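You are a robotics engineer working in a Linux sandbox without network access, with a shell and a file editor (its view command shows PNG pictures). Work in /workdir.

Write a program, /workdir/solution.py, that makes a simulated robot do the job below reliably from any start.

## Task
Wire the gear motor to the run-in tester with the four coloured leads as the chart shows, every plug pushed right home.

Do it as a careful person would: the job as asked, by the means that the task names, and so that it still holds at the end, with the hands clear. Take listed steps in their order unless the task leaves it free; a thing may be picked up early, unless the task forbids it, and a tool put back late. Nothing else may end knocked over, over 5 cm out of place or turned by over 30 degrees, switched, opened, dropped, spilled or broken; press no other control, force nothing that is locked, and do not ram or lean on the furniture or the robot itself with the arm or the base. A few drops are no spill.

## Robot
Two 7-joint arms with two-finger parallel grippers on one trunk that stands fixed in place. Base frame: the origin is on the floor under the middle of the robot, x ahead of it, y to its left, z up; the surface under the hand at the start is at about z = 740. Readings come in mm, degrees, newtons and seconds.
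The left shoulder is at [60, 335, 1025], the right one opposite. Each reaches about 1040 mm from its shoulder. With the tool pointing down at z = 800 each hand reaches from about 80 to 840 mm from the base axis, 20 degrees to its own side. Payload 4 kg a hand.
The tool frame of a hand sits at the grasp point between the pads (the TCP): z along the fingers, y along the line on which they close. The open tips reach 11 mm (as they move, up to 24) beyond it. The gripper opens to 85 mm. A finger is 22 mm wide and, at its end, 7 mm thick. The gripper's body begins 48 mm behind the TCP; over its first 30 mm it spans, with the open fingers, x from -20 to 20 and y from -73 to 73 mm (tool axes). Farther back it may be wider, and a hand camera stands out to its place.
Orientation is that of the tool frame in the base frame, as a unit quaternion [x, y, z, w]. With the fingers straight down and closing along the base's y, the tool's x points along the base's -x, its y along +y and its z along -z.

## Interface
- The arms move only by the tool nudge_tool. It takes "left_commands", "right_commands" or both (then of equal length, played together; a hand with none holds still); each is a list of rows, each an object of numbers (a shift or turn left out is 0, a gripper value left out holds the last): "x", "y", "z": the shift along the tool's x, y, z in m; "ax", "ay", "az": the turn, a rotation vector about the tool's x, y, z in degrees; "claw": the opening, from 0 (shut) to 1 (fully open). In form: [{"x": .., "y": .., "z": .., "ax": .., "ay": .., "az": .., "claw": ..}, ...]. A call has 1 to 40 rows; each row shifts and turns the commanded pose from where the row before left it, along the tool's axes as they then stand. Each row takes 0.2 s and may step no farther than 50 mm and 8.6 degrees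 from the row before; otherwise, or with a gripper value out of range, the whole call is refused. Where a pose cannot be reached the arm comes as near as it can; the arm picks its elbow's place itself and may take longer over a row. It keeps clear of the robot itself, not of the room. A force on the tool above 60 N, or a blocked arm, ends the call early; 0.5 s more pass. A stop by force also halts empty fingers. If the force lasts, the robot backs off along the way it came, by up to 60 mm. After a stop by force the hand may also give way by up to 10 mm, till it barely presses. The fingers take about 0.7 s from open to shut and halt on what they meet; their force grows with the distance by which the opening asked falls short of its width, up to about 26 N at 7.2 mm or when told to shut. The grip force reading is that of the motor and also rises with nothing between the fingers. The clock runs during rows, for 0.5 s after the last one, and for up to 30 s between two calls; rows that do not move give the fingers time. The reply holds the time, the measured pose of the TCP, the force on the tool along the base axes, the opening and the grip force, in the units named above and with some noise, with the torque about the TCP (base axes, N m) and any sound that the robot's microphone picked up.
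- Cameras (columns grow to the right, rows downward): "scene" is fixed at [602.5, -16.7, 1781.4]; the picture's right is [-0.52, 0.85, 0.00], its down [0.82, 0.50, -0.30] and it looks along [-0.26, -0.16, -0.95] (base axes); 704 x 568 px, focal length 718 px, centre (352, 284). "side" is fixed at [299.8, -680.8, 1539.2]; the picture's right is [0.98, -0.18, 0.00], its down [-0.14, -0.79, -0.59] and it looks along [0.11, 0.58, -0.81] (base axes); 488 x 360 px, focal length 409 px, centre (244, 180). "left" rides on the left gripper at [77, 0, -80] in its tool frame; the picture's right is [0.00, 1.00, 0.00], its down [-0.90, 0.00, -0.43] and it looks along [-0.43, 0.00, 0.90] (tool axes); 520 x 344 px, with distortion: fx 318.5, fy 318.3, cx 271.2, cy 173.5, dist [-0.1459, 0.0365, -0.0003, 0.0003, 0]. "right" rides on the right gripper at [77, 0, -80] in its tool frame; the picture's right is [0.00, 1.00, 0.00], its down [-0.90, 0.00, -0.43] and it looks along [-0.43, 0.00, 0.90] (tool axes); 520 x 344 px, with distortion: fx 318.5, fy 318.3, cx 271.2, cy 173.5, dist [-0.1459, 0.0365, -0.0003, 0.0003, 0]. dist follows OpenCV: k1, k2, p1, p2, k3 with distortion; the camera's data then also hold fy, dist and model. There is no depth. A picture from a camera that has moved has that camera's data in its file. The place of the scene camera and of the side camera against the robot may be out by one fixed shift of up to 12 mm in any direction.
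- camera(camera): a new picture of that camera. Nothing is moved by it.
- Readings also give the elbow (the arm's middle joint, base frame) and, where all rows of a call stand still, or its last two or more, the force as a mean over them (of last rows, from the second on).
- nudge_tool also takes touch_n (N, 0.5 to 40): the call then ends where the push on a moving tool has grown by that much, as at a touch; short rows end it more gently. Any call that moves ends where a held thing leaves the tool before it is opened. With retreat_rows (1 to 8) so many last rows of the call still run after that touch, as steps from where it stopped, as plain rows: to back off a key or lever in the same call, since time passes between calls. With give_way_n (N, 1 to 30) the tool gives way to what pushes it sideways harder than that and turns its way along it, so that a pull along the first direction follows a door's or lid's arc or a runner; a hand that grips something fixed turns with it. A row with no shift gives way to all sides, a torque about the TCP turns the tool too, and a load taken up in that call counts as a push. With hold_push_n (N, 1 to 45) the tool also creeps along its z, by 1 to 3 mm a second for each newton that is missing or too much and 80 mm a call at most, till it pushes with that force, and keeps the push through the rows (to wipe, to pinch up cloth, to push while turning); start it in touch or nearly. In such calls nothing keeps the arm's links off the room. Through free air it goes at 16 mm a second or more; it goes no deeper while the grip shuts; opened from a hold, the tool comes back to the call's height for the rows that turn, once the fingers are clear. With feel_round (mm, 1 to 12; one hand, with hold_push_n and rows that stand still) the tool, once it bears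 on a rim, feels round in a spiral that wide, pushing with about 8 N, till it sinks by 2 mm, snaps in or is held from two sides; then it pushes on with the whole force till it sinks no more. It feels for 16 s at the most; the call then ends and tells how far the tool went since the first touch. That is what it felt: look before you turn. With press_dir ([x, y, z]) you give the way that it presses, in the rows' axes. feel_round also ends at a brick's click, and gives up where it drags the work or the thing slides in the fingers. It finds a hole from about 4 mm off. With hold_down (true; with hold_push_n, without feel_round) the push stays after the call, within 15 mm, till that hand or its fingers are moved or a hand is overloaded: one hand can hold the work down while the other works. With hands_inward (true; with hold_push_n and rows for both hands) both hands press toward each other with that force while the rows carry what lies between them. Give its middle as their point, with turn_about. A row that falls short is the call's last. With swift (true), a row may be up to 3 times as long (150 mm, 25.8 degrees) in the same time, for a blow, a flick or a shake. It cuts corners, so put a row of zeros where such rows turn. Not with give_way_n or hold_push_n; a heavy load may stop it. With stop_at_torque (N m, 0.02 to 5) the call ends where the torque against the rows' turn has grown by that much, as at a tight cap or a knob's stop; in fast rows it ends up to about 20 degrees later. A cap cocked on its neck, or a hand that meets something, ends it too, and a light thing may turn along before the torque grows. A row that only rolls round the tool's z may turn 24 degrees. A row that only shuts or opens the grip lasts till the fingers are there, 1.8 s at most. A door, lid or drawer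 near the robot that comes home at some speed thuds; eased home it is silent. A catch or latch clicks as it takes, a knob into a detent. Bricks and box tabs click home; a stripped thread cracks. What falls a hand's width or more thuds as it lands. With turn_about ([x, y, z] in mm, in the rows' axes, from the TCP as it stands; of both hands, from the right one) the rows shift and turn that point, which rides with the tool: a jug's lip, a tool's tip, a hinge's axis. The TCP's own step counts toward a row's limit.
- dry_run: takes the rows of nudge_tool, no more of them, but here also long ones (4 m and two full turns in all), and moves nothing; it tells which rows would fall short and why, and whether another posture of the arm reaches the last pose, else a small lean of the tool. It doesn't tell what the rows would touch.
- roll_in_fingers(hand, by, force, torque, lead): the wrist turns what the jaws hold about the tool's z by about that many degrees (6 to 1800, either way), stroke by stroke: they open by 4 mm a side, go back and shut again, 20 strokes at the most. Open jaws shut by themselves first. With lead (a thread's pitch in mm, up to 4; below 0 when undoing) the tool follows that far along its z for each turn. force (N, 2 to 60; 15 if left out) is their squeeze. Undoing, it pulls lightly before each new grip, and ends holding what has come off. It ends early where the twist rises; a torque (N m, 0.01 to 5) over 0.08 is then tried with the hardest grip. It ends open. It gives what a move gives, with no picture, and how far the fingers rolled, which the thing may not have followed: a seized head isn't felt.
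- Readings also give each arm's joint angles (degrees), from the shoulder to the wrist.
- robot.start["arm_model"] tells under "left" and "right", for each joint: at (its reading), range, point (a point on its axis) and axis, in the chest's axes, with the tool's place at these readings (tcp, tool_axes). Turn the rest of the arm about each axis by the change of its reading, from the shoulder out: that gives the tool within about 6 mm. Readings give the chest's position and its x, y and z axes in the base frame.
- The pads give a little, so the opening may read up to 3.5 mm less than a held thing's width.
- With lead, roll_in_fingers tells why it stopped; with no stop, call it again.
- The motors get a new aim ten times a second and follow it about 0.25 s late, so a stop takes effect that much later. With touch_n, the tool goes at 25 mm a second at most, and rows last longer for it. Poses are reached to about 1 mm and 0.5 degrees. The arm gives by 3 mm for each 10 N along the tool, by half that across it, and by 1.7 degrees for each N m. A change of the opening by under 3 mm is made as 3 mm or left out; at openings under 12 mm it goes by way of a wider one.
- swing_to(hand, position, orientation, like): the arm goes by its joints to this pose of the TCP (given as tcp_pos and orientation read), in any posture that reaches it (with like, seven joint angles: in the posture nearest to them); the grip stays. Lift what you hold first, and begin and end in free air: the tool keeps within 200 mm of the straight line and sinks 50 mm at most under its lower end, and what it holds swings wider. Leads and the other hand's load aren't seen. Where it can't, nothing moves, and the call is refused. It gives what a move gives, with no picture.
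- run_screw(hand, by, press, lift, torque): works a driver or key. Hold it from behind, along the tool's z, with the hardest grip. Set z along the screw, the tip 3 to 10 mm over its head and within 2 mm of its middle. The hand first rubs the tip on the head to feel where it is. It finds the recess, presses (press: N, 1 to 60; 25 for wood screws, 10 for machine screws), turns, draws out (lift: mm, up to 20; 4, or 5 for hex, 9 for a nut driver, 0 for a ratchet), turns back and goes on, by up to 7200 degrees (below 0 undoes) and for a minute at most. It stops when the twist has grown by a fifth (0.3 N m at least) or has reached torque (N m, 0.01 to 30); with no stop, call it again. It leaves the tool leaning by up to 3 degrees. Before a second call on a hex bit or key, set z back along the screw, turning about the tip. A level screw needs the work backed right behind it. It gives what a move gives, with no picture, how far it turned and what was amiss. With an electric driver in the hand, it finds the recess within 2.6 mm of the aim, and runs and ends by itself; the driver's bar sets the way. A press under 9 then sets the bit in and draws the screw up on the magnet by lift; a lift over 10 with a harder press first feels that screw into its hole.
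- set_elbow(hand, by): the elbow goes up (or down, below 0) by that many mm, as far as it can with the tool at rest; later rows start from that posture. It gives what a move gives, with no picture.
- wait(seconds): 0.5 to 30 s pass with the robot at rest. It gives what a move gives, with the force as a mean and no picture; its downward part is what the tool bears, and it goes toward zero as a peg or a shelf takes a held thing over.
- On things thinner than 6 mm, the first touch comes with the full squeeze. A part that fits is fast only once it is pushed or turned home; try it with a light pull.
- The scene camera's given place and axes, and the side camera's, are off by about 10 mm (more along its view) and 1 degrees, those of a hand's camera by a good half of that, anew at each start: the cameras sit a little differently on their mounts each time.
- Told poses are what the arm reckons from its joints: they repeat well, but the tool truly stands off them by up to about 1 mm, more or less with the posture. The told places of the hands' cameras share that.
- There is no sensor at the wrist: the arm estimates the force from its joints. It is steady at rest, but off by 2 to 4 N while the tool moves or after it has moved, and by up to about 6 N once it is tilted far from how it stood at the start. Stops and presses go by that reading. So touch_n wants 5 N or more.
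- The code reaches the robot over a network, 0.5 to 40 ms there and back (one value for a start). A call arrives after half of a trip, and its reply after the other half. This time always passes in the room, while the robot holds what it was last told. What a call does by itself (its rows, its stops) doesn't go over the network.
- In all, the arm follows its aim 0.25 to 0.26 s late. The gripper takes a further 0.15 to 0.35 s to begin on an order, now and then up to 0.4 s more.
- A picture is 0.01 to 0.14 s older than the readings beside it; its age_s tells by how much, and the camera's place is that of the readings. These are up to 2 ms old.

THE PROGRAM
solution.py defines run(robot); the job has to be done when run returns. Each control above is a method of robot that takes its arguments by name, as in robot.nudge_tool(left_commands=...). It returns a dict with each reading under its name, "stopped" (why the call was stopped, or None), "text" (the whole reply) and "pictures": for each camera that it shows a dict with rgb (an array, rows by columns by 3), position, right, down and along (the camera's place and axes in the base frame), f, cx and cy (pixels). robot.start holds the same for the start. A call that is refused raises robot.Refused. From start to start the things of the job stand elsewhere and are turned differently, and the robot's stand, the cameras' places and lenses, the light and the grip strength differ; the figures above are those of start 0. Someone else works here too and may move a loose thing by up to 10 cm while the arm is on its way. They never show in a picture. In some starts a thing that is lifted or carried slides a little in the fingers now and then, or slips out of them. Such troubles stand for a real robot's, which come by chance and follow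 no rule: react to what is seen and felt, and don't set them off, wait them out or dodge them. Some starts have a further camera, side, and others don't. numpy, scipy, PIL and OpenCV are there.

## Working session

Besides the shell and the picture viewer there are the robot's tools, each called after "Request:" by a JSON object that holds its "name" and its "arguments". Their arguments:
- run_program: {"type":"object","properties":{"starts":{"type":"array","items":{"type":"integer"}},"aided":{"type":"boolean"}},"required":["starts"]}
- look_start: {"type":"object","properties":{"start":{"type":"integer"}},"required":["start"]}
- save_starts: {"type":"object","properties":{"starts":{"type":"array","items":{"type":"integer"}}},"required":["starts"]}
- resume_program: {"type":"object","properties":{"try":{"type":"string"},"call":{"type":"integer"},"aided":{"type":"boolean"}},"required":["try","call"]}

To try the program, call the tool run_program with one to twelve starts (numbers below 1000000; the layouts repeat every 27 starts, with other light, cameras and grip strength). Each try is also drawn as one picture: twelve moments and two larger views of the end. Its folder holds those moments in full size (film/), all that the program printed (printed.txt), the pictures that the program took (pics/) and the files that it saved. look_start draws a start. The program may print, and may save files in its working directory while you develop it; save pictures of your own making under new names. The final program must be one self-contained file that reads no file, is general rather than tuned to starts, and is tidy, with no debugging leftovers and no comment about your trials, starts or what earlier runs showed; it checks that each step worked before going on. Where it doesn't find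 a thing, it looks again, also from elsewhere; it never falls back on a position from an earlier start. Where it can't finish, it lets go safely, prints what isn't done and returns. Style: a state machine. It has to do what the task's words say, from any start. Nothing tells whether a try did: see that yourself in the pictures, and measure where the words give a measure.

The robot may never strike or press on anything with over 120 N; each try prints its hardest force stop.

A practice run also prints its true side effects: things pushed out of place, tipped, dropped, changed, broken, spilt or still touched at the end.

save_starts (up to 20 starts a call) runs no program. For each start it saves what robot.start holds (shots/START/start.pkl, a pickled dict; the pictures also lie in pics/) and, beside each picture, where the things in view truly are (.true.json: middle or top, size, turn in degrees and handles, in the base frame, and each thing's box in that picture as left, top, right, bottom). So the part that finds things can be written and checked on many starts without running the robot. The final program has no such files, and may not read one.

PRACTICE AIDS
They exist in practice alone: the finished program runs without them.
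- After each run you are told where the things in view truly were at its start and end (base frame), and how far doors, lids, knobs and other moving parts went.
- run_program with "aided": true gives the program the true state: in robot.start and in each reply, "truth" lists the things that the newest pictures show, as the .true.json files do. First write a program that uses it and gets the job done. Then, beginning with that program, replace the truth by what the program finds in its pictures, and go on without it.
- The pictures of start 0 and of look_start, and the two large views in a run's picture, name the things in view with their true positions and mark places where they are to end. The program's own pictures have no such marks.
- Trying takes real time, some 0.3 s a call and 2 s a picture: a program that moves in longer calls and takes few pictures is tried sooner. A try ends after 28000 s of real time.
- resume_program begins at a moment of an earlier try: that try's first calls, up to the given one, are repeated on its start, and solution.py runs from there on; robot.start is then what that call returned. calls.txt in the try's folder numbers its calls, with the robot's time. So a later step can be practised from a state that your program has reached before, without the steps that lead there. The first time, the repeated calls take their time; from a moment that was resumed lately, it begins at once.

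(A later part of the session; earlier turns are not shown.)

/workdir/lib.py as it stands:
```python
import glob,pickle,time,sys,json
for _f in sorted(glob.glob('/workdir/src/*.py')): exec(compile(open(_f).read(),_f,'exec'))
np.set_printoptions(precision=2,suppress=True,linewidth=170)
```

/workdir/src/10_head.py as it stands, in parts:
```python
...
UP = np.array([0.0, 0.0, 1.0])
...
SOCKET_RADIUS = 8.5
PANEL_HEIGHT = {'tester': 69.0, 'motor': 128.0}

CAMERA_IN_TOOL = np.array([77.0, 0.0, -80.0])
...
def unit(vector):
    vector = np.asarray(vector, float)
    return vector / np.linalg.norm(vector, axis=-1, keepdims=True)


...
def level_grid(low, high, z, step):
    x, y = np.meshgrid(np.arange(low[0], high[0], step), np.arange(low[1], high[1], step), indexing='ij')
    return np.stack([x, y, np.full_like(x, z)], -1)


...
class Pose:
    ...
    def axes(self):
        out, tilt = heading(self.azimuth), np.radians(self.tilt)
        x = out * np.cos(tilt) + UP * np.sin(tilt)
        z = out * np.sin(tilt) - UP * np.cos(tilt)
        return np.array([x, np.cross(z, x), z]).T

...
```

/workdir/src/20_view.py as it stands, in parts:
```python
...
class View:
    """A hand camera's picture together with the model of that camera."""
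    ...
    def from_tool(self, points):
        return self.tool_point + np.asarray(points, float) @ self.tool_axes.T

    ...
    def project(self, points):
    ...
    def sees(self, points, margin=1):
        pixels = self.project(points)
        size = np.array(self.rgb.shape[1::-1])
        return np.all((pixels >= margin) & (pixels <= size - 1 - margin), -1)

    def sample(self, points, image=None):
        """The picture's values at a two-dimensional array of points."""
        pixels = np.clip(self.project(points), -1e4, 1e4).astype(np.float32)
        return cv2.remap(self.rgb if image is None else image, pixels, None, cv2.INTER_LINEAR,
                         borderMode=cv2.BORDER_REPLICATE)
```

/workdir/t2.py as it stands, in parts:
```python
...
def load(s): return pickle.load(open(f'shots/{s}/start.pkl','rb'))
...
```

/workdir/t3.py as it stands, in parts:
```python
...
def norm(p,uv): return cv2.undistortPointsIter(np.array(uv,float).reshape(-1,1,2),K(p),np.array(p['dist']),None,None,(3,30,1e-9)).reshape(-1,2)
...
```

Request:
{"name": "run_program", "arguments": {"starts": [28,29,30,32,35,41,42,43,45,47], "aided": true}}

```text
start 28: the program ran to its end; ended at 81 s after 46 calls; force stops 0; side effects: none; picture: runs/013_start28/film.png
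truly, at the start (base frame, mm): brown test lead middle [364.0, 37.0, 743.0]; brown test plug middle [381.0, 309.0, 747.0], turned 1.0 degrees; brown test plug middle [347.0, -234.0, 747.0], turned 96.0 degrees; black test lead middle [378.0, -180.0, 743.0]; black test plug middle [386.0, 91.0, 747.0], turned 88.0 degrees; black test plug middle [367.0, -453.0, 747.0], turned 98.0 degrees; grey test lead middle [400.0, -91.0, 744.0]; grey test plug middle [429.0, 180.0, 747.0], turned 29.0 degrees; grey test plug middle [357.0, -359.0, 749.0], turned 174.0 degrees; green test lead middle [375.0, -191.0, 745.0]; green test plug middle [335.0, 74.0, 747.0], turned 36.0 degrees; green test plug middle [437.0, -454.0, 747.0], turned 123.0 degrees; wiring chart middle [726.0, -98.0, 873.0], turned -78.0 degrees
truly, at the end (base frame, mm): brown test lead middle [364.0, 37.0, 743.0]; brown test plug middle [381.0, 309.0, 747.0], turned 1.0 degrees; brown test plug middle [347.0, -234.0, 747.0], turned 96.0 degrees; black test lead middle [378.0, -180.0, 743.0]; black test plug middle [386.0, 91.0, 747.0], turned 88.0 degrees; black test plug middle [367.0, -453.0, 747.0], turned 98.0 degrees; grey test lead middle [400.0, -91.0, 744.0]; grey test plug middle [429.0, 180.0, 747.0], turned 29.0 degrees; grey test plug middle [357.0, -359.0, 749.0], turned 174.0 degrees; green test lead middle [375.0, -191.0, 745.0]; green test plug middle [335.0, 74.0, 747.0], turned 36.0 degrees; green test plug middle [437.0, -454.0, 747.0], turned 123.0 degrees; wiring chart middle [726.0, -98.0, 873.0], turned -78.0 degrees
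CAL left 7 [479.41  75.19 809.68] [ 5.12 -0.39 -7.13 -0.19 -0.63  0.18] 0.18509176360428906
CAL right 7 [ 490.83 -225.05  868.44] [-3.03  3.36 -5.94  0.02 -0.52 -0.07] 0.08462597706500596
  mv l 80.0 [382. 255. 965.] 180 13 err 94.7 23.1 [-151   -5 -175  109 -176  -57  -26]  !!!
  mv r 80.0 [ 382. -185.  965.] 180 13 err 47.7 20.5 [ -37   34  -93  107 -138  -75  -67]  !!!
  mv l 80.8 [382.  35. 965.] 180 13 err 146.0 22.8 [-151   -6 -175  108 -175  -58  -27]  !!!
  mv r 80.8 [ 382. -405.  965.] 180 13 err 178.0 17.5 [ -43   36  -95  108 -139  -76  -62]  !!!

start 29: the program ran to its end; ended at 79 s after 46 calls; force stops 0; side effects: none; picture: runs/013_start29/film.png
truly, at the start (base frame, mm): brown test lead middle [404.0, -39.0, 743.0]; brown test plug middle [443.0, 231.0, 747.0], turned 53.0 degrees; brown test plug middle [366.0, -310.0, 747.0], turned -98.0 degrees; black test lead middle [331.0, -50.0, 743.0]; black test plug middle [372.0, 219.0, 747.0], turned 73.0 degrees; black test plug middle [289.0, -320.0, 747.0], turned 86.0 degrees; grey test lead middle [431.0, 37.0, 743.0]; grey test plug middle [468.0, 308.0, 747.0], turned 77.0 degrees; grey test plug middle [390.0, -234.0, 747.0], turned 76.0 degrees; green test lead middle [366.0, -176.0, 743.0]; green test plug middle [344.0, 95.0, 747.0], turned 52.0 degrees; green test plug middle [390.0, -448.0, 747.0], turned 77.0 degrees; wiring chart middle [706.0, -84.0, 873.0], turned -89.0 degrees
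truly, at the end (base frame, mm): brown test lead middle [404.0, -39.0, 743.0]; brown test plug middle [443.0, 231.0, 747.0], turned 53.0 degrees; brown test plug middle [366.0, -310.0, 747.0], turned -98.0 degrees; black test lead middle [331.0, -50.0, 743.0]; black test plug middle [372.0, 219.0, 747.0], turned 73.0 degrees; black test plug middle [289.0, -320.0, 747.0], turned 86.0 degrees; grey test lead middle [431.0, 37.0, 743.0]; grey test plug middle [468.0, 308.0, 747.0], turned 77.0 degrees; grey test plug middle [390.0, -234.0, 747.0], turned 76.0 degrees; green test lead middle [366.0, -176.0, 743.0]; green test plug middle [344.0, 95.0, 747.0], turned 52.0 degrees; green test plug middle [390.0, -448.0, 747.0], turned 77.0 degrees; wiring chart middle [706.0, -84.0, 873.0], turned -89.0 degrees
CAL left 7 [479.74  74.85 809.97] [-6.11  3.24  3.9  -0.64 -0.16  0.29] 0.16300765860540986
CAL right 7 [ 490.85 -224.61  868.48] [-1.32  5.14 -6.17  0.29  0.05 -0.05] 0.15720322439349263
  mv l 78.6 [382. 255. 965.] 180 13 err 94.9 23.1 [-152   -5 -176  109 -176  -57  -26]  !!!
  mv r 78.6 [ 382. -185.  965.] 180 13 err 46.9 20.8 [ -37   35  -95  107 -137  -76  -69]  !!!
  mv l 79.3 [382.  35. 965.] 180 13 err 136.9 21.8 [-150   -7 -176  107 -175  -58  -28]  !!!
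  mv r 79.3 [ 382. -405.  965.] 180 13 err 178.0 17.1 [ -42   38  -96  108 -138  -78  -64]  !!!

start 30: the program ran to its end; ended at 82 s after 46 calls; force stops 0; side effects: none; picture: runs/013_start30/film.png
truly, at the start (base frame, mm): brown test lead middle [366.0, 41.0, 743.0]; brown test plug middle [365.0, 314.0, 747.0], turned 75.0 degrees; brown test plug middle [366.0, -232.0, 747.0], turned 95.0 degrees; black test lead middle [347.0, -135.0, 743.0]; black test plug middle [345.0, 137.0, 747.0], turned 75.0 degrees; black test plug middle [349.0, -409.0, 747.0], turned 96.0 degrees; grey test lead middle [408.0, 12.0, 745.0]; grey test plug middle [411.0, 284.0, 747.0], turned 71.0 degrees; grey test plug middle [399.0, -259.0, 747.0], turned -65.0 degrees; green test lead middle [411.0, -62.0, 743.0]; green test plug middle [434.0, 207.0, 747.0], turned 83.0 degrees; green test plug middle [380.0, -332.0, 747.0], turned 68.0 degrees; wiring chart middle [753.0, -105.0, 873.0], turned -82.0 degrees
truly, at the end (base frame, mm): brown test lead middle [366.0, 41.0, 743.0]; brown test plug middle [365.0, 314.0, 747.0], turned 75.0 degrees; brown test plug middle [366.0, -232.0, 747.0], turned 95.0 degrees; black test lead middle [347.0, -135.0, 743.0]; black test plug middle [345.0, 137.0, 747.0], turned 75.0 degrees; black test plug middle [349.0, -409.0, 747.0], turned 96.0 degrees; grey test lead middle [408.0, 12.0, 745.0]; grey test plug middle [411.0, 284.0, 747.0], turned 71.0 degrees; grey test plug middle [399.0, -259.0, 747.0], turned -65.0 degrees; green test lead middle [411.0, -62.0, 743.0]; green test plug middle [434.0, 207.0, 747.0], turned 83.0 degrees; green test plug middle [380.0, -332.0, 747.0], turned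 68.0 degrees; wiring chart middle [753.0, -105.0, 873.0], turned -82.0 degrees; ear defenders middle [805.0, -475.0, 781.0], turned -110.0 degrees
CAL left 7 [479.32 125.41 809.71] [ 2.41  0.2   4.01 -0.4   0.05 -0.22] 0.17565901527593106
CAL right 7 [ 490.51 -175.44  868.  ] [-3.36 -3.05 10.   -0.26  0.06 -0.1 ] 0.1424241486118155

start 32: the program ran to its end; ended at 83 s after 46 calls; force stops 0; side effects: none; picture: runs/013_start32/film.png
truly, at the start (base frame, mm): brown test lead middle [259.0, -34.0, 743.0]; brown test plug middle [272.0, 239.0, 747.0], turned 72.0 degrees; brown test plug middle [246.0, -306.0, 747.0], turned 92.0 degrees; black test lead middle [327.0, -24.0, 744.0]; black test plug middle [347.0, 247.0, 747.0], turned 92.0 degrees; black test plug middle [336.0, -291.0, 747.0], turned -26.0 degrees; grey test lead middle [346.0, -125.0, 744.0]; grey test plug middle [302.0, 136.0, 747.0], turned -66.0 degrees; grey test plug middle [329.0, -391.0, 747.0], turned 150.0 degrees; green test lead middle [328.0, -150.0, 743.0]; green test plug middle [288.0, 113.0, 747.0], turned 52.0 degrees; green test plug middle [368.0, -412.0, 747.0], turned 64.0 degrees; wiring chart middle [688.0, -200.0, 873.0], turned -101.0 degrees
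truly, at the end (base frame, mm): brown test lead middle [259.0, -34.0, 743.0]; brown test plug middle [272.0, 239.0, 747.0], turned 72.0 degrees; brown test plug middle [246.0, -306.0, 747.0], turned 92.0 degrees; black test lead middle [327.0, -24.0, 744.0]; black test plug middle [347.0, 247.0, 747.0], turned 92.0 degrees; black test plug middle [336.0, -291.0, 747.0], turned -26.0 degrees; grey test lead middle [346.0, -125.0, 744.0]; grey test plug middle [302.0, 136.0, 747.0], turned -66.0 degrees; grey test plug middle [329.0, -391.0, 747.0], turned 150.0 degrees; green test lead middle [328.0, -150.0, 743.0]; green test plug middle [288.0, 113.0, 747.0], turned 52.0 degrees; green test plug middle [368.0, -412.0, 747.0], turned 64.0 degrees; wiring chart middle [688.0, -200.0, 873.0], turned -101.0 degrees
CAL left 7 [428.37  25.46 809.47] [-0.36  4.26 -3.06 -0.7   0.26 -0.45] 0.31772993320329784
CAL right 7 [ 441.09 -274.65  868.16] [ 2.95 -4.18 -4.67 -0.42  0.08  0.2 ] 0.22906320726070406

start 35: the program ran to its end; ended at 80 s after 46 calls; force stops 0; side effects: none; picture: runs/013_start35/film.png
truly, at the start (base frame, mm): brown test lead middle [399.0, -148.0, 744.0]; brown test plug middle [376.0, 120.0, 747.0], turned 73.0 degrees; brown test plug middle [448.0, -416.0, 747.0], turned 61.0 degrees; black test lead middle [319.0, -50.0, 743.0]; black test plug middle [357.0, 221.0, 747.0], turned 68.0 degrees; black test plug middle [281.0, -320.0, 747.0], turned 87.0 degrees; grey test lead middle [408.0, -27.0, 744.0]; grey test plug middle [430.0, 243.0, 747.0], turned -180.0 degrees; grey test plug middle [403.0, -297.0, 747.0], turned -38.0 degrees; green test lead middle [393.0, -146.0, 743.0]; green test plug middle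 [448.0, 118.0, 747.0], turned 116.0 degrees; green test plug middle [335.0, -412.0, 747.0], turned 17.0 degrees; wiring chart middle [744.0, 53.0, 873.0], turned -90.0 degrees
truly, at the end (base frame, mm): brown test lead middle [399.0, -148.0, 744.0]; brown test plug middle [376.0, 120.0, 747.0], turned 73.0 degrees; brown test plug middle [448.0, -416.0, 747.0], turned 61.0 degrees; black test lead middle [319.0, -50.0, 743.0]; black test plug middle [357.0, 221.0, 747.0], turned 68.0 degrees; black test plug middle [281.0, -320.0, 747.0], turned 87.0 degrees; grey test lead middle [408.0, -27.0, 744.0]; grey test plug middle [430.0, 243.0, 747.0], turned -180.0 degrees; grey test plug middle [403.0, -297.0, 747.0], turned -38.0 degrees; green test lead middle [393.0, -146.0, 743.0]; green test plug middle [448.0, 118.0, 747.0], turned 116.0 degrees; green test plug middle [335.0, -412.0, 747.0], turned 17.0 degrees; wiring chart middle [744.0, 53.0, 873.0], turned -90.0 degrees
CAL left 7 [478.19  75.36 808.92] [-2.2  -8.06 14.77  0.15 -0.89  1.03] 0.152972494016107
miss 90 0 1
CAL right 6 [ 491.43 -224.44  868.7 ] [-4.87  1.19  6.21 -0.21 -0.12 -0.16] 0.20820502269270602
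  mv l 78.8 [382. 255. 965.] 180 13 err 94.2 23.3 [-151   -5 -175  109 -176  -57  -26]  !!!
  mv r 78.8 [ 382. -185.  965.] 180 13 err 47.2 20.5 [ -37   33  -93  107 -139  -74  -67]  !!!
  mv l 79.5 [382.  35. 965.] 180 13 err 146.2 22.6 [-151   -6 -175  108 -176  -58  -26]  !!!
  mv r 79.5 [ 382. -405.  965.] 180 13 err 177.9 17.2 [ -43   36  -95  108 -140  -76  -62]  !!!

start 41: the program ran to its end; ended at 83 s after 46 calls; force stops 0; side effects: none; picture: runs/013_start41/film.png
truly, at the start (base frame, mm): brown test lead middle [333.0, 14.0, 743.0]; brown test plug middle [359.0, 286.0, 747.0], turned 70.0 degrees; brown test plug middle [306.0, -257.0, 747.0], turned 89.0 degrees; black test lead middle [233.0, -76.0, 743.0]; black test plug middle [231.0, 197.0, 747.0], turned 76.0 degrees; black test plug middle [236.0, -349.0, 747.0], turned 96.0 degrees; grey test lead middle [350.0, -102.0, 743.0]; grey test plug middle [380.0, 169.0, 747.0], turned 77.0 degrees; grey test plug middle [320.0, -374.0, 747.0], turned 75.0 degrees; green test lead middle [287.0, -114.0, 743.0]; green test plug middle [286.0, 159.0, 747.0], turned 76.0 degrees; green test plug middle [287.0, -387.0, 747.0], turned 95.0 degrees
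truly, at the end (base frame, mm): brown test lead middle [333.0, 14.0, 743.0]; brown test plug middle [359.0, 286.0, 747.0], turned 70.0 degrees; brown test plug middle [306.0, -257.0, 747.0], turned 89.0 degrees; black test lead middle [233.0, -76.0, 743.0]; black test plug middle [231.0, 197.0, 747.0], turned 76.0 degrees; black test plug middle [236.0, -349.0, 747.0], turned 96.0 degrees; grey test lead middle [350.0, -102.0, 743.0]; grey test plug middle [380.0, 169.0, 747.0], turned 77.0 degrees; grey test plug middle [320.0, -374.0, 747.0], turned 75.0 degrees; green test lead middle [287.0, -114.0, 743.0]; green test plug middle [286.0, 159.0, 747.0], turned 76.0 degrees; green test plug middle [287.0, -387.0, 747.0], turned 95.0 degrees; wiring chart middle [745.0, -62.0, 873.0], turned -89.0 degrees; ear defenders middle [755.0, -525.0, 781.0], turned -110.0 degrees
CAL left 7 [428.52  74.39 809.37] [-0.18  0.1  -6.44  0.73 -0.22  0.23] 0.11155112828033875
CAL right 7 [ 441.84 -224.59  868.47] [ 2.59  5.49  4.28  0.05 -0.35  0.33] 0.16226190819873823

start 42: the program ran to its end; ended at 81 s after 46 calls; force stops 0; side effects: none; picture: runs/013_start42/film.png
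truly, at the start (base frame, mm): brown test lead middle [375.0, -89.0, 743.0]; brown test plug middle [373.0, 183.0, 747.0], turned 30.0 degrees; brown test plug middle [374.0, -360.0, 747.0], turned 117.0 degrees; black test lead middle [358.0, -172.0, 743.0]; black test plug middle [345.0, 101.0, 747.0], turned 80.0 degrees; black test plug middle [372.0, -445.0, 747.0], turned 100.0 degrees; grey test lead middle [372.0, 17.0, 745.0]; grey test plug middle [346.0, 288.0, 747.0], turned 103.0 degrees; grey test plug middle [418.0, -251.0, 747.0], turned -39.0 degrees; green test lead middle [308.0, 1.0, 743.0]; green test plug middle [294.0, 273.0, 747.0], turned 78.0 degrees; green test plug middle [322.0, -272.0, 747.0], turned 98.0 degrees
truly, at the end (base frame, mm): brown test lead middle [375.0, -89.0, 743.0]; brown test plug middle [373.0, 183.0, 747.0], turned 30.0 degrees; brown test plug middle [374.0, -360.0, 747.0], turned 117.0 degrees; black test lead middle [358.0, -172.0, 743.0]; black test plug middle [345.0, 101.0, 747.0], turned 80.0 degrees; black test plug middle [372.0, -445.0, 747.0], turned 100.0 degrees; grey test lead middle [372.0, 17.0, 745.0]; grey test plug middle [346.0, 288.0, 747.0], turned 103.0 degrees; grey test plug middle [418.0, -251.0, 747.0], turned -39.0 degrees; green test lead middle [308.0, 1.0, 743.0]; green test plug middle [294.0, 273.0, 747.0], turned 78.0 degrees; green test plug middle [322.0, -272.0, 747.0], turned 98.0 degrees; wiring chart middle [769.0, -15.0, 873.0], turned -103.0 degrees
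CAL left 7 [478.66  75.   809.31] [ 0.52 -0.19  8.99  0.1  -0.36 -0.11] 0.15316499018809493
CAL right 7 [ 490.49 -224.87  868.06] [-5.09  1.27 -4.24 -0.47 -0.21 -0.24] 0.20072558355575998
  mv l 80.4 [382. 255. 965.] 180 13 err 94.2 23.0 [-151   -5 -175  108 -175  -57  -27]  !!!
  mv r 80.4 [ 382. -185.  965.] 180 13 err 46.9 20.8 [ -38   31  -91  108 -141  -72  -64]  !!!
  mv l 81.4 [382.  35. 965.] 180 13 err 150.6 23.3 [-152   -5 -175  109 -176  -57  -26]  !!!
  mv r 81.4 [ 382. -405.  965.] 180 13 err 177.3 17.0 [ -44   34  -92  108 -142  -74  -59]  !!!

start 43: the program ran to its end; ended at 79 s after 46 calls; force stops 0; side effects: none; picture: runs/013_start43/film.png
truly, at the start (base frame, mm): brown test lead middle [331.0, -198.0, 744.0]; brown test plug middle [295.0, 38.0, 747.0], turned -40.0 degrees; brown test plug middle [312.0, -465.0, 747.0], turned 53.0 degrees; black test lead middle [284.0, -106.0, 743.0]; black test plug middle [320.0, 164.0, 747.0], turned 124.0 degrees; black test plug middle [236.0, -374.0, 747.0], turned 50.0 degrees; grey test lead middle [304.0, -73.0, 743.0]; grey test plug middle [276.0, 197.0, 747.0], turned 54.0 degrees; grey test plug middle [334.0, -342.0, 747.0], turned 69.0 degrees; green test lead middle [265.0, -167.0, 744.0]; green test plug middle [258.0, 104.0, 747.0], turned 32.0 degrees; green test plug middle [274.0, -439.0, 747.0], turned 138.0 degrees; wiring chart middle [674.0, -236.0, 873.0], turned -77.0 degrees
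truly, at the end (base frame, mm): brown test lead middle [331.0, -198.0, 744.0]; brown test plug middle [295.0, 38.0, 747.0], turned -40.0 degrees; brown test plug middle [312.0, -465.0, 747.0], turned 53.0 degrees; black test lead middle [284.0, -106.0, 743.0]; black test plug middle [320.0, 164.0, 747.0], turned 124.0 degrees; black test plug middle [236.0, -374.0, 747.0], turned 50.0 degrees; grey test lead middle [304.0, -73.0, 743.0]; grey test plug middle [276.0, 197.0, 747.0], turned 54.0 degrees; grey test plug middle [334.0, -342.0, 747.0], turned 69.0 degrees; green test lead middle [265.0, -167.0, 744.0]; green test plug middle [258.0, 104.0, 747.0], turned 32.0 degrees; green test plug middle [274.0, -439.0, 747.0], turned 138.0 degrees; wiring chart middle [674.0, -236.0, 873.0], turned -77.0 degrees; ear defenders middle [755.0, -625.0, 781.0], turned -110.0 degrees
CAL left 7 [428.66 -24.33 809.35] [ -2.9   -1.88 -20.17   0.06  -0.33   0.31] 0.14711492560926467
CAL right 7 [ 440.63 -325.62  868.13] [-1.18  0.33 -1.52  0.58 -0.67  0.29] 0.3356804501186231

start 45: the program ran to its end; ended at 82 s after 46 calls; force stops 0; side effects: none; picture: runs/013_start45/film.png
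truly, at the start (base frame, mm): brown test lead middle [269.0, 77.0, 744.0]; brown test plug middle [233.0, 347.0, 747.0], turned 85.0 degrees; brown test plug middle [309.0, -193.0, 747.0], turned -52.0 degrees; black test lead middle [233.0, -84.0, 743.0]; black test plug middle [242.0, 188.0, 747.0], turned 86.0 degrees; black test plug middle [224.0, -357.0, 747.0], turned 93.0 degrees; grey test lead middle [348.0, -47.0, 743.0]; grey test plug middle [353.0, 226.0, 747.0], turned 81.0 degrees; grey test plug middle [344.0, -319.0, 747.0], turned 81.0 degrees; green test lead middle [303.0, 39.0, 743.0]; green test plug middle [348.0, 307.0, 747.0], turned 38.0 degrees; green test plug middle [262.0, -227.0, 747.0], turned 115.0 degrees; wiring chart middle [628.0, -2.0, 873.0], turned -89.0 degrees
truly, at the end (base frame, mm): brown test lead middle [269.0, 77.0, 744.0]; brown test plug middle [233.0, 347.0, 747.0], turned 85.0 degrees; brown test plug middle [309.0, -193.0, 747.0], turned -52.0 degrees; black test lead middle [233.0, -84.0, 743.0]; black test plug middle [242.0, 188.0, 747.0], turned 86.0 degrees; black test plug middle [224.0, -357.0, 747.0], turned 93.0 degrees; grey test lead middle [348.0, -47.0, 743.0]; grey test plug middle [353.0, 226.0, 747.0], turned 81.0 degrees; grey test plug middle [344.0, -319.0, 747.0], turned 81.0 degrees; green test lead middle [303.0, 39.0, 743.0]; green test plug middle [348.0, 307.0, 747.0], turned 38.0 degrees; green test plug middle [262.0, -227.0, 747.0], turned 115.0 degrees; wiring chart middle [628.0, -2.0, 873.0], turned -89.0 degrees; ear defenders middle [755.0, -475.0, 781.0], turned -110.0 degrees
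CAL left 7 [429.12 123.68 809.44] [ 1.46  2.65 -6.39 -0.01  0.16 -0.31] 0.2244968242342002
CAL right 7 [ 440.73 -174.91  868.22] [-0.77 -2.51  7.16 -0.27 -0.34  0.27] 0.23365042529695754

start 47: the program ran to its end; ended at 82 s after 44 calls; force stops 0; side effects: none; picture: runs/013_start47/film.png
truly, at the start (base frame, mm): brown test lead middle [436.0, -23.0, 743.0]; brown test plug middle [473.0, 246.0, 747.0], turned 55.0 degrees; brown test plug middle [396.0, -292.0, 747.0], turned 88.0 degrees; black test lead middle [321.0, -100.0, 743.0]; black test plug middle [326.0, 173.0, 747.0], turned 75.0 degrees; black test plug middle [316.0, -373.0, 747.0], turned 94.0 degrees; grey test lead middle [462.0, -107.0, 743.0]; grey test plug middle [441.0, 161.0, 747.0], turned -80.0 degrees; grey test plug middle [445.0, -374.0, 747.0], turned 56.0 degrees; green test lead middle [444.0, -243.0, 743.0]; green test plug middle [483.0, 25.0, 747.0], turned -36.0 degrees; green test plug middle [420.0, -514.0, 747.0], turned 104.0 degrees; wiring chart middle [779.0, -109.0, 873.0], turned -86.0 degrees
truly, at the end (base frame, mm): brown test lead middle [436.0, -23.0, 743.0]; brown test plug middle [473.0, 246.0, 747.0], turned 55.0 degrees; brown test plug middle [396.0, -292.0, 747.0], turned 88.0 degrees; black test lead middle [321.0, -100.0, 743.0]; black test plug middle [326.0, 173.0, 747.0], turned 75.0 degrees; black test plug middle [316.0, -373.0, 747.0], turned 94.0 degrees; grey test lead middle [462.0, -107.0, 743.0]; grey test plug middle [441.0, 161.0, 747.0], turned -80.0 degrees; grey test plug middle [445.0, -374.0, 747.0], turned 56.0 degrees; green test lead middle [444.0, -243.0, 743.0]; green test plug middle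 [483.0, 25.0, 747.0], turned -36.0 degrees; green test plug middle [420.0, -514.0, 747.0], turned 104.0 degrees; wiring chart middle [779.0, -109.0, 873.0], turned -86.0 degrees
skip 70 25
CAL left 6 [528.81  24.74 809.7 ] [ 2.   -0.66  5.13  0.27 -0.45  0.  ] 0.12602665943355598
CAL right 7 [ 540.73 -274.38  868.14] [-1.3   0.41 11.63 -0.11 -0.08  0.34] 0.15135619473944853
```

```bash
cd /workdir && python - <<'E'
import pickle,glob,cv2,numpy as np
ims=[]
for d in sorted(glob.glob('runs/013_*'))+['runs/011_start33']:
    L,_=pickle.load(open(d+'/log.pkl','rb'))
    for tag,h,p,g,t in L:
        if tag=='chart':
            im=cv2.resize(p['rgb'][::-1,::-1,::-1],None,fx=.62,fy=.62,interpolation=cv2.INTER_AREA); cv2.putText(im,d[-2:]+h,(5,205),0,.5,(0,0,255)); ims.append(im)
while len(ims)%6: ims.append(ims[0]*0)
cv2.imwrite('tmp/a.png',np.vstack([np.hstack(ims[i:i+6]) for i in range(0,len(ims),6)]))
E
```

```text
(no output)
```

View /workdir/tmp/a.png

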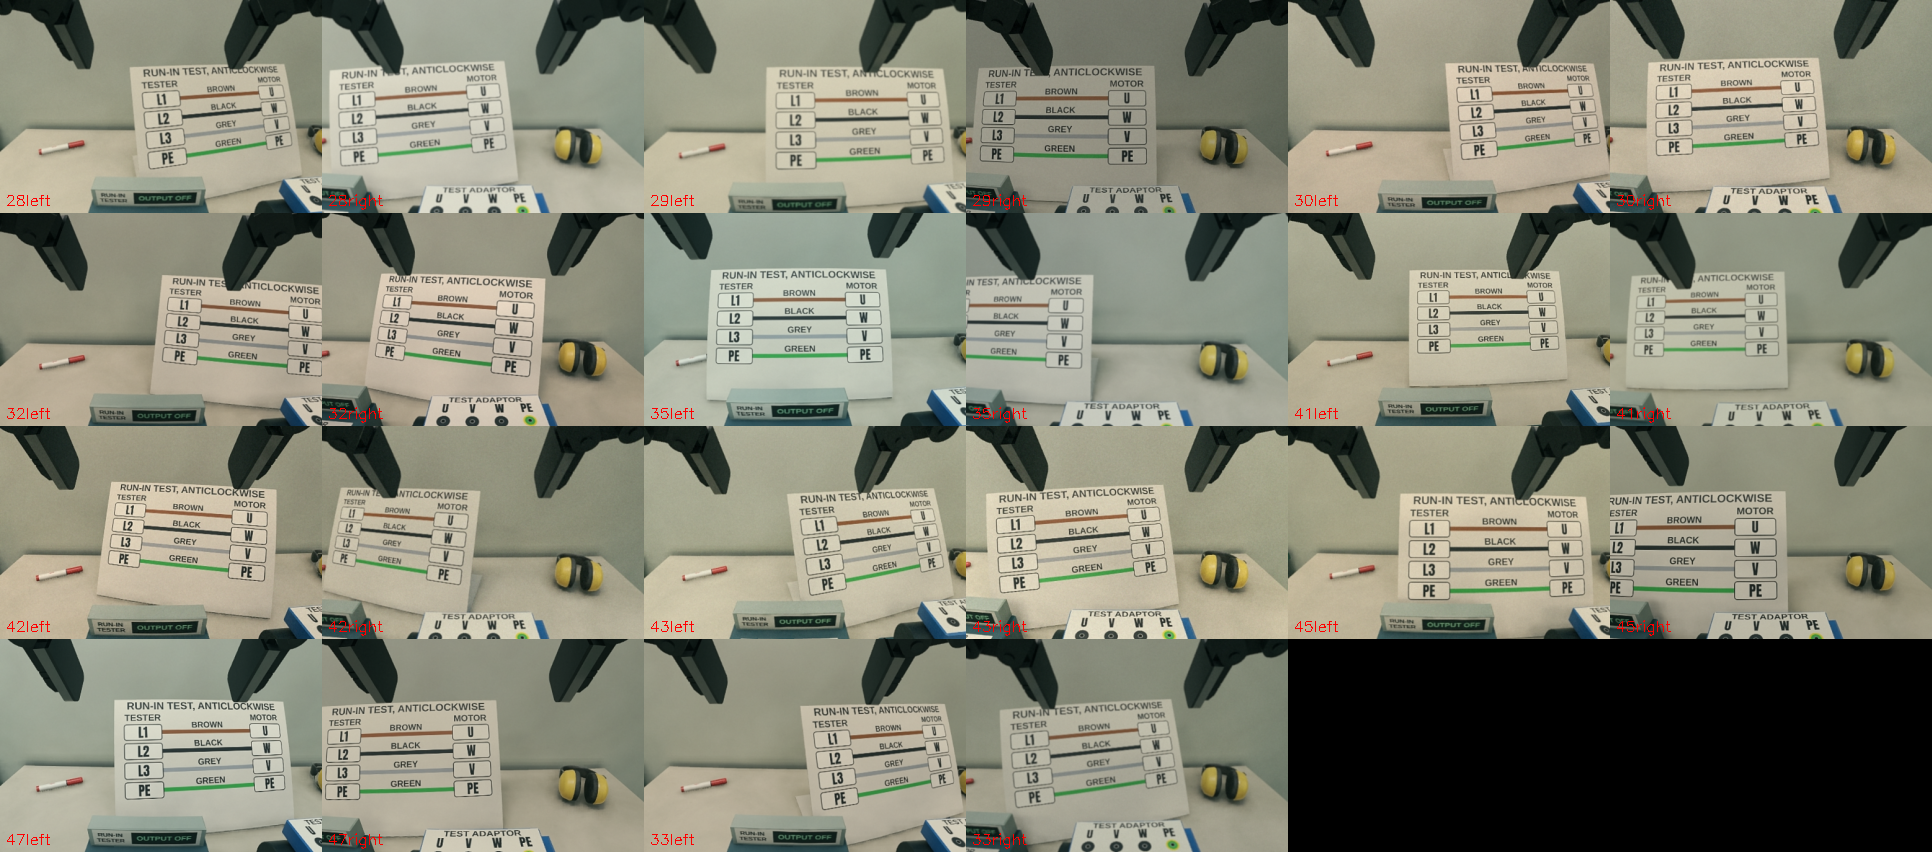

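```bash
cd /workdir && cat > data.py <<'E'
exec(open('/workdir/lib.py').read())
def load(d):
    L,U=pickle.load(open(d+'/log.pkl','rb'))
    views=[(tag,h,View(p,U[h][1]),g,t) for tag,h,p,g,t in L]
    return views,{h:U[h][0] for h in U}
DIRS=sorted(glob.glob('/workdir/runs/013_*'))+['/workdir/runs/011_start33','/workdir/runs/010_start24','/workdir/runs/010_start16']
E
python - <<'E'
exec(open('data.py').read())
ims=[]
for d in DIRS[:12]:
    V,U=load(d); mid=(U['left'].mean(0)+U['right'].mean(0))/2
    g=level_grid(mid[:2]-[300,480],mid[:2]+[20,480],744,1.0)
    best=np.full(g.shape[:2],1e9); out=np.zeros(g.shape,np.float32)
    for tag,h,v,gap,t in V:
        if tag!='survey': continue
        px=v.project(g); c=np.linalg.norm(g-v.position,axis=-1)+1e4*~v.sees(g)+500*((px[...,1]>235)&(np.abs(np.abs(px[...,0]-270)-160)<70))
        m=c<best; best[m]=c[m]; out[m]=v.sample(g)[m]
    im=out[::-1,::-1,::-1].astype(np.uint8).copy(); cv2.putText(im,d[-2:],(5,20),0,.7,(0,0,255)); ims.append(im[:320,:960])
cv2.imwrite('tmp/a.png',np.vstack([np.hstack(ims[i:i+2]) for i in range(0,len(ims),2)]))
E
```

```text
(no output)
```

View /workdir/tmp/a.png

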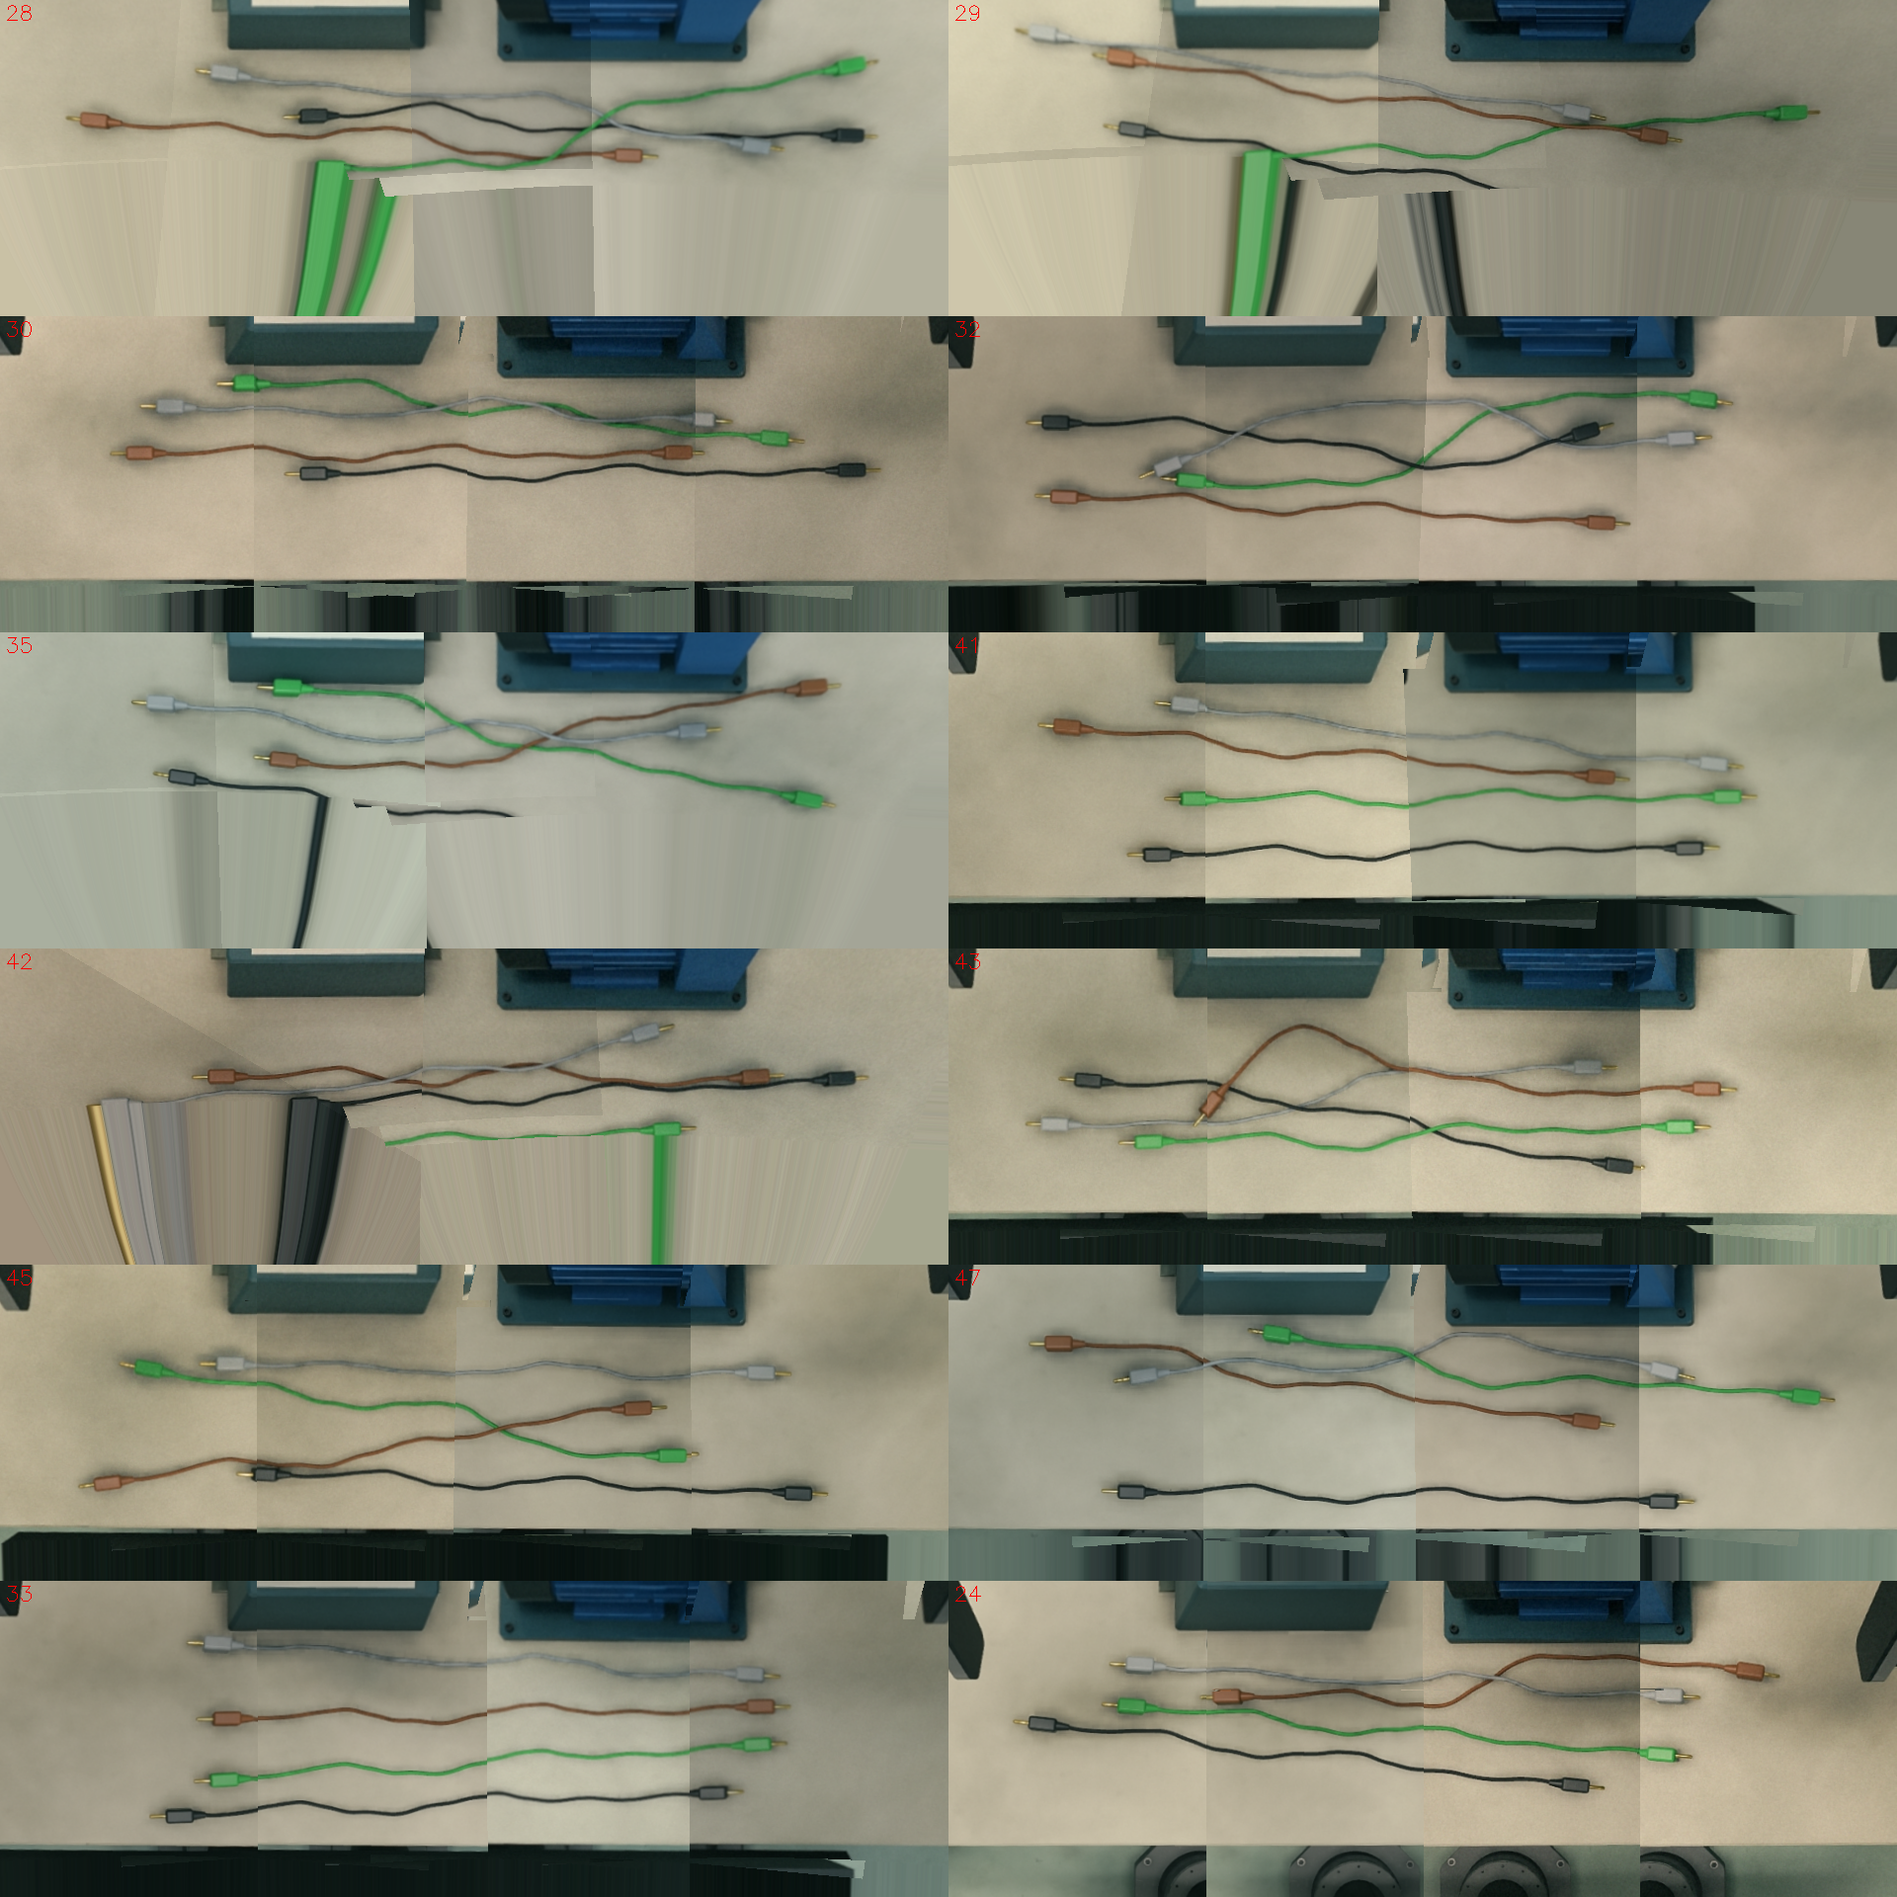

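```bash
cd /workdir && cat > src/35_bench.py <<'E'
# ---------------------------------------------------------------- the two units

class Unit:
    """The tester or the motor: its row of sockets and the boxes that it fills."""

    def __init__(self, kind, sockets):
        self.kind, self.sockets = kind, sockets
        self.middle = sockets.mean(0)
        left = unit(sockets[0] - sockets[-1])
        self.axes = np.array([np.cross(left, UP), left, UP]).T
        self.foot = self.middle - UP * PANEL_HEIGHT[kind]
        self.boxes = np.array(UNIT_BOXES[kind], float).reshape(-1, 3, 2)

    def distance(self, points):
        """How far each point is from the unit."""
        local = ((np.asarray(points) - self.foot) @ self.axes)[..., None, :]
        outside = np.maximum(np.maximum(self.boxes[..., 0] - local, local - self.boxes[..., 1]), 0)
        return np.linalg.norm(outside, axis=-1).min(-1)

    def corners(self):
        return [self.foot + np.array(list(itertools.product(*box))) @ self.axes.T for box in self.boxes]


def finger_outlines(opening):
    """Corners of two solids, in the tool's frame, that enclose the fingers."""
    half = opening / 2
    corners = [(x, y, z) for x in (-12, 12) for z, inner, outer in ((24, half - 1, half + 9), (-10, half - 1, half + 18),
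                                                                    (-30, half - 12, half + 36)) for y in (inner, outer)]
    return [np.array(corners) * [1, side, 1] for side in (1, -1)]


def open_area(view, opening, units):
    """The pixels that show neither a finger nor a unit."""
    mask = np.ones(view.rgb.shape[:2], np.float32)
    for corners in [view.from_tool(outline) for outline in finger_outlines(opening)] + \
                   [corners for each in units for corners in each.corners()]:
        shares = np.linspace(0, 1, 9)[:, None, None, None]
        points = (corners[:, None] * shares + corners * (1 - shares)).reshape(-1, 3)
        points = points[(points - view.position) @ view.axes[:, 2] > 15]
        if len(points):
            cv2.fillConvexPoly(mask, cv2.convexHull(np.clip(view.project(points), -3000, 3000).round().astype(np.int32)), 0)
    return mask


E
python - <<'E'
s=open('/workdir/src/10_head.py').read()
s=s.replace("PANEL_HEIGHT = {'tester': 69.0, 'motor': 128.0}\n","""PANEL_HEIGHT = {'tester': 69.5, 'motor': 128.0}
# The solids of each unit as ranges ahead of, left of and above the point of the bench under its sockets.
UNIT_BOXES = {'tester': [(-24, 97, -100, 100, 0, 70), (60, 97, -100, 100, 0, 112), (20, 52, -122, 122, 0, 6)],
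              'motor': [(-49, 80, -127, 126, 0, 7), (-37, 68, -60, 118, 0, 108), (-37, 68, -124, -55, 0, 107),
                        (-19, 49, -84, 84, 0, 128), (5, 27, -164, -120, 40, 70)]}
""")
open('/workdir/src/10_head.py','w').write(s)
E
python - <<'E'
exec(open('data.py').read())
ims=[]
for d in [DIRS[2],DIRS[5],DIRS[-2]]:
    V,U=load(d); un=[Unit('tester',U['left']),Unit('motor',U['right'])]
    for i in ([-4,-3,-2,-1] if d==DIRS[2] else [4,7,11,12]):
        tag,h,v,gap,t=V[i]
        m=open_area(v,gap,un); im=v.rgb.astype(np.uint8).copy()
        cs=cv2.findContours(m.astype(np.uint8),cv2.RETR_LIST,1)[0]; cv2.drawContours(im,cs,-1,(255,0,0),1)
        ims.append(im[::-1,::-1,::-1])
cv2.imwrite('tmp/a.png',np.vstack([np.hstack(ims[i:i+3]) for i in range(0,len(ims),3)]))
E
```

```text
(no output)
```

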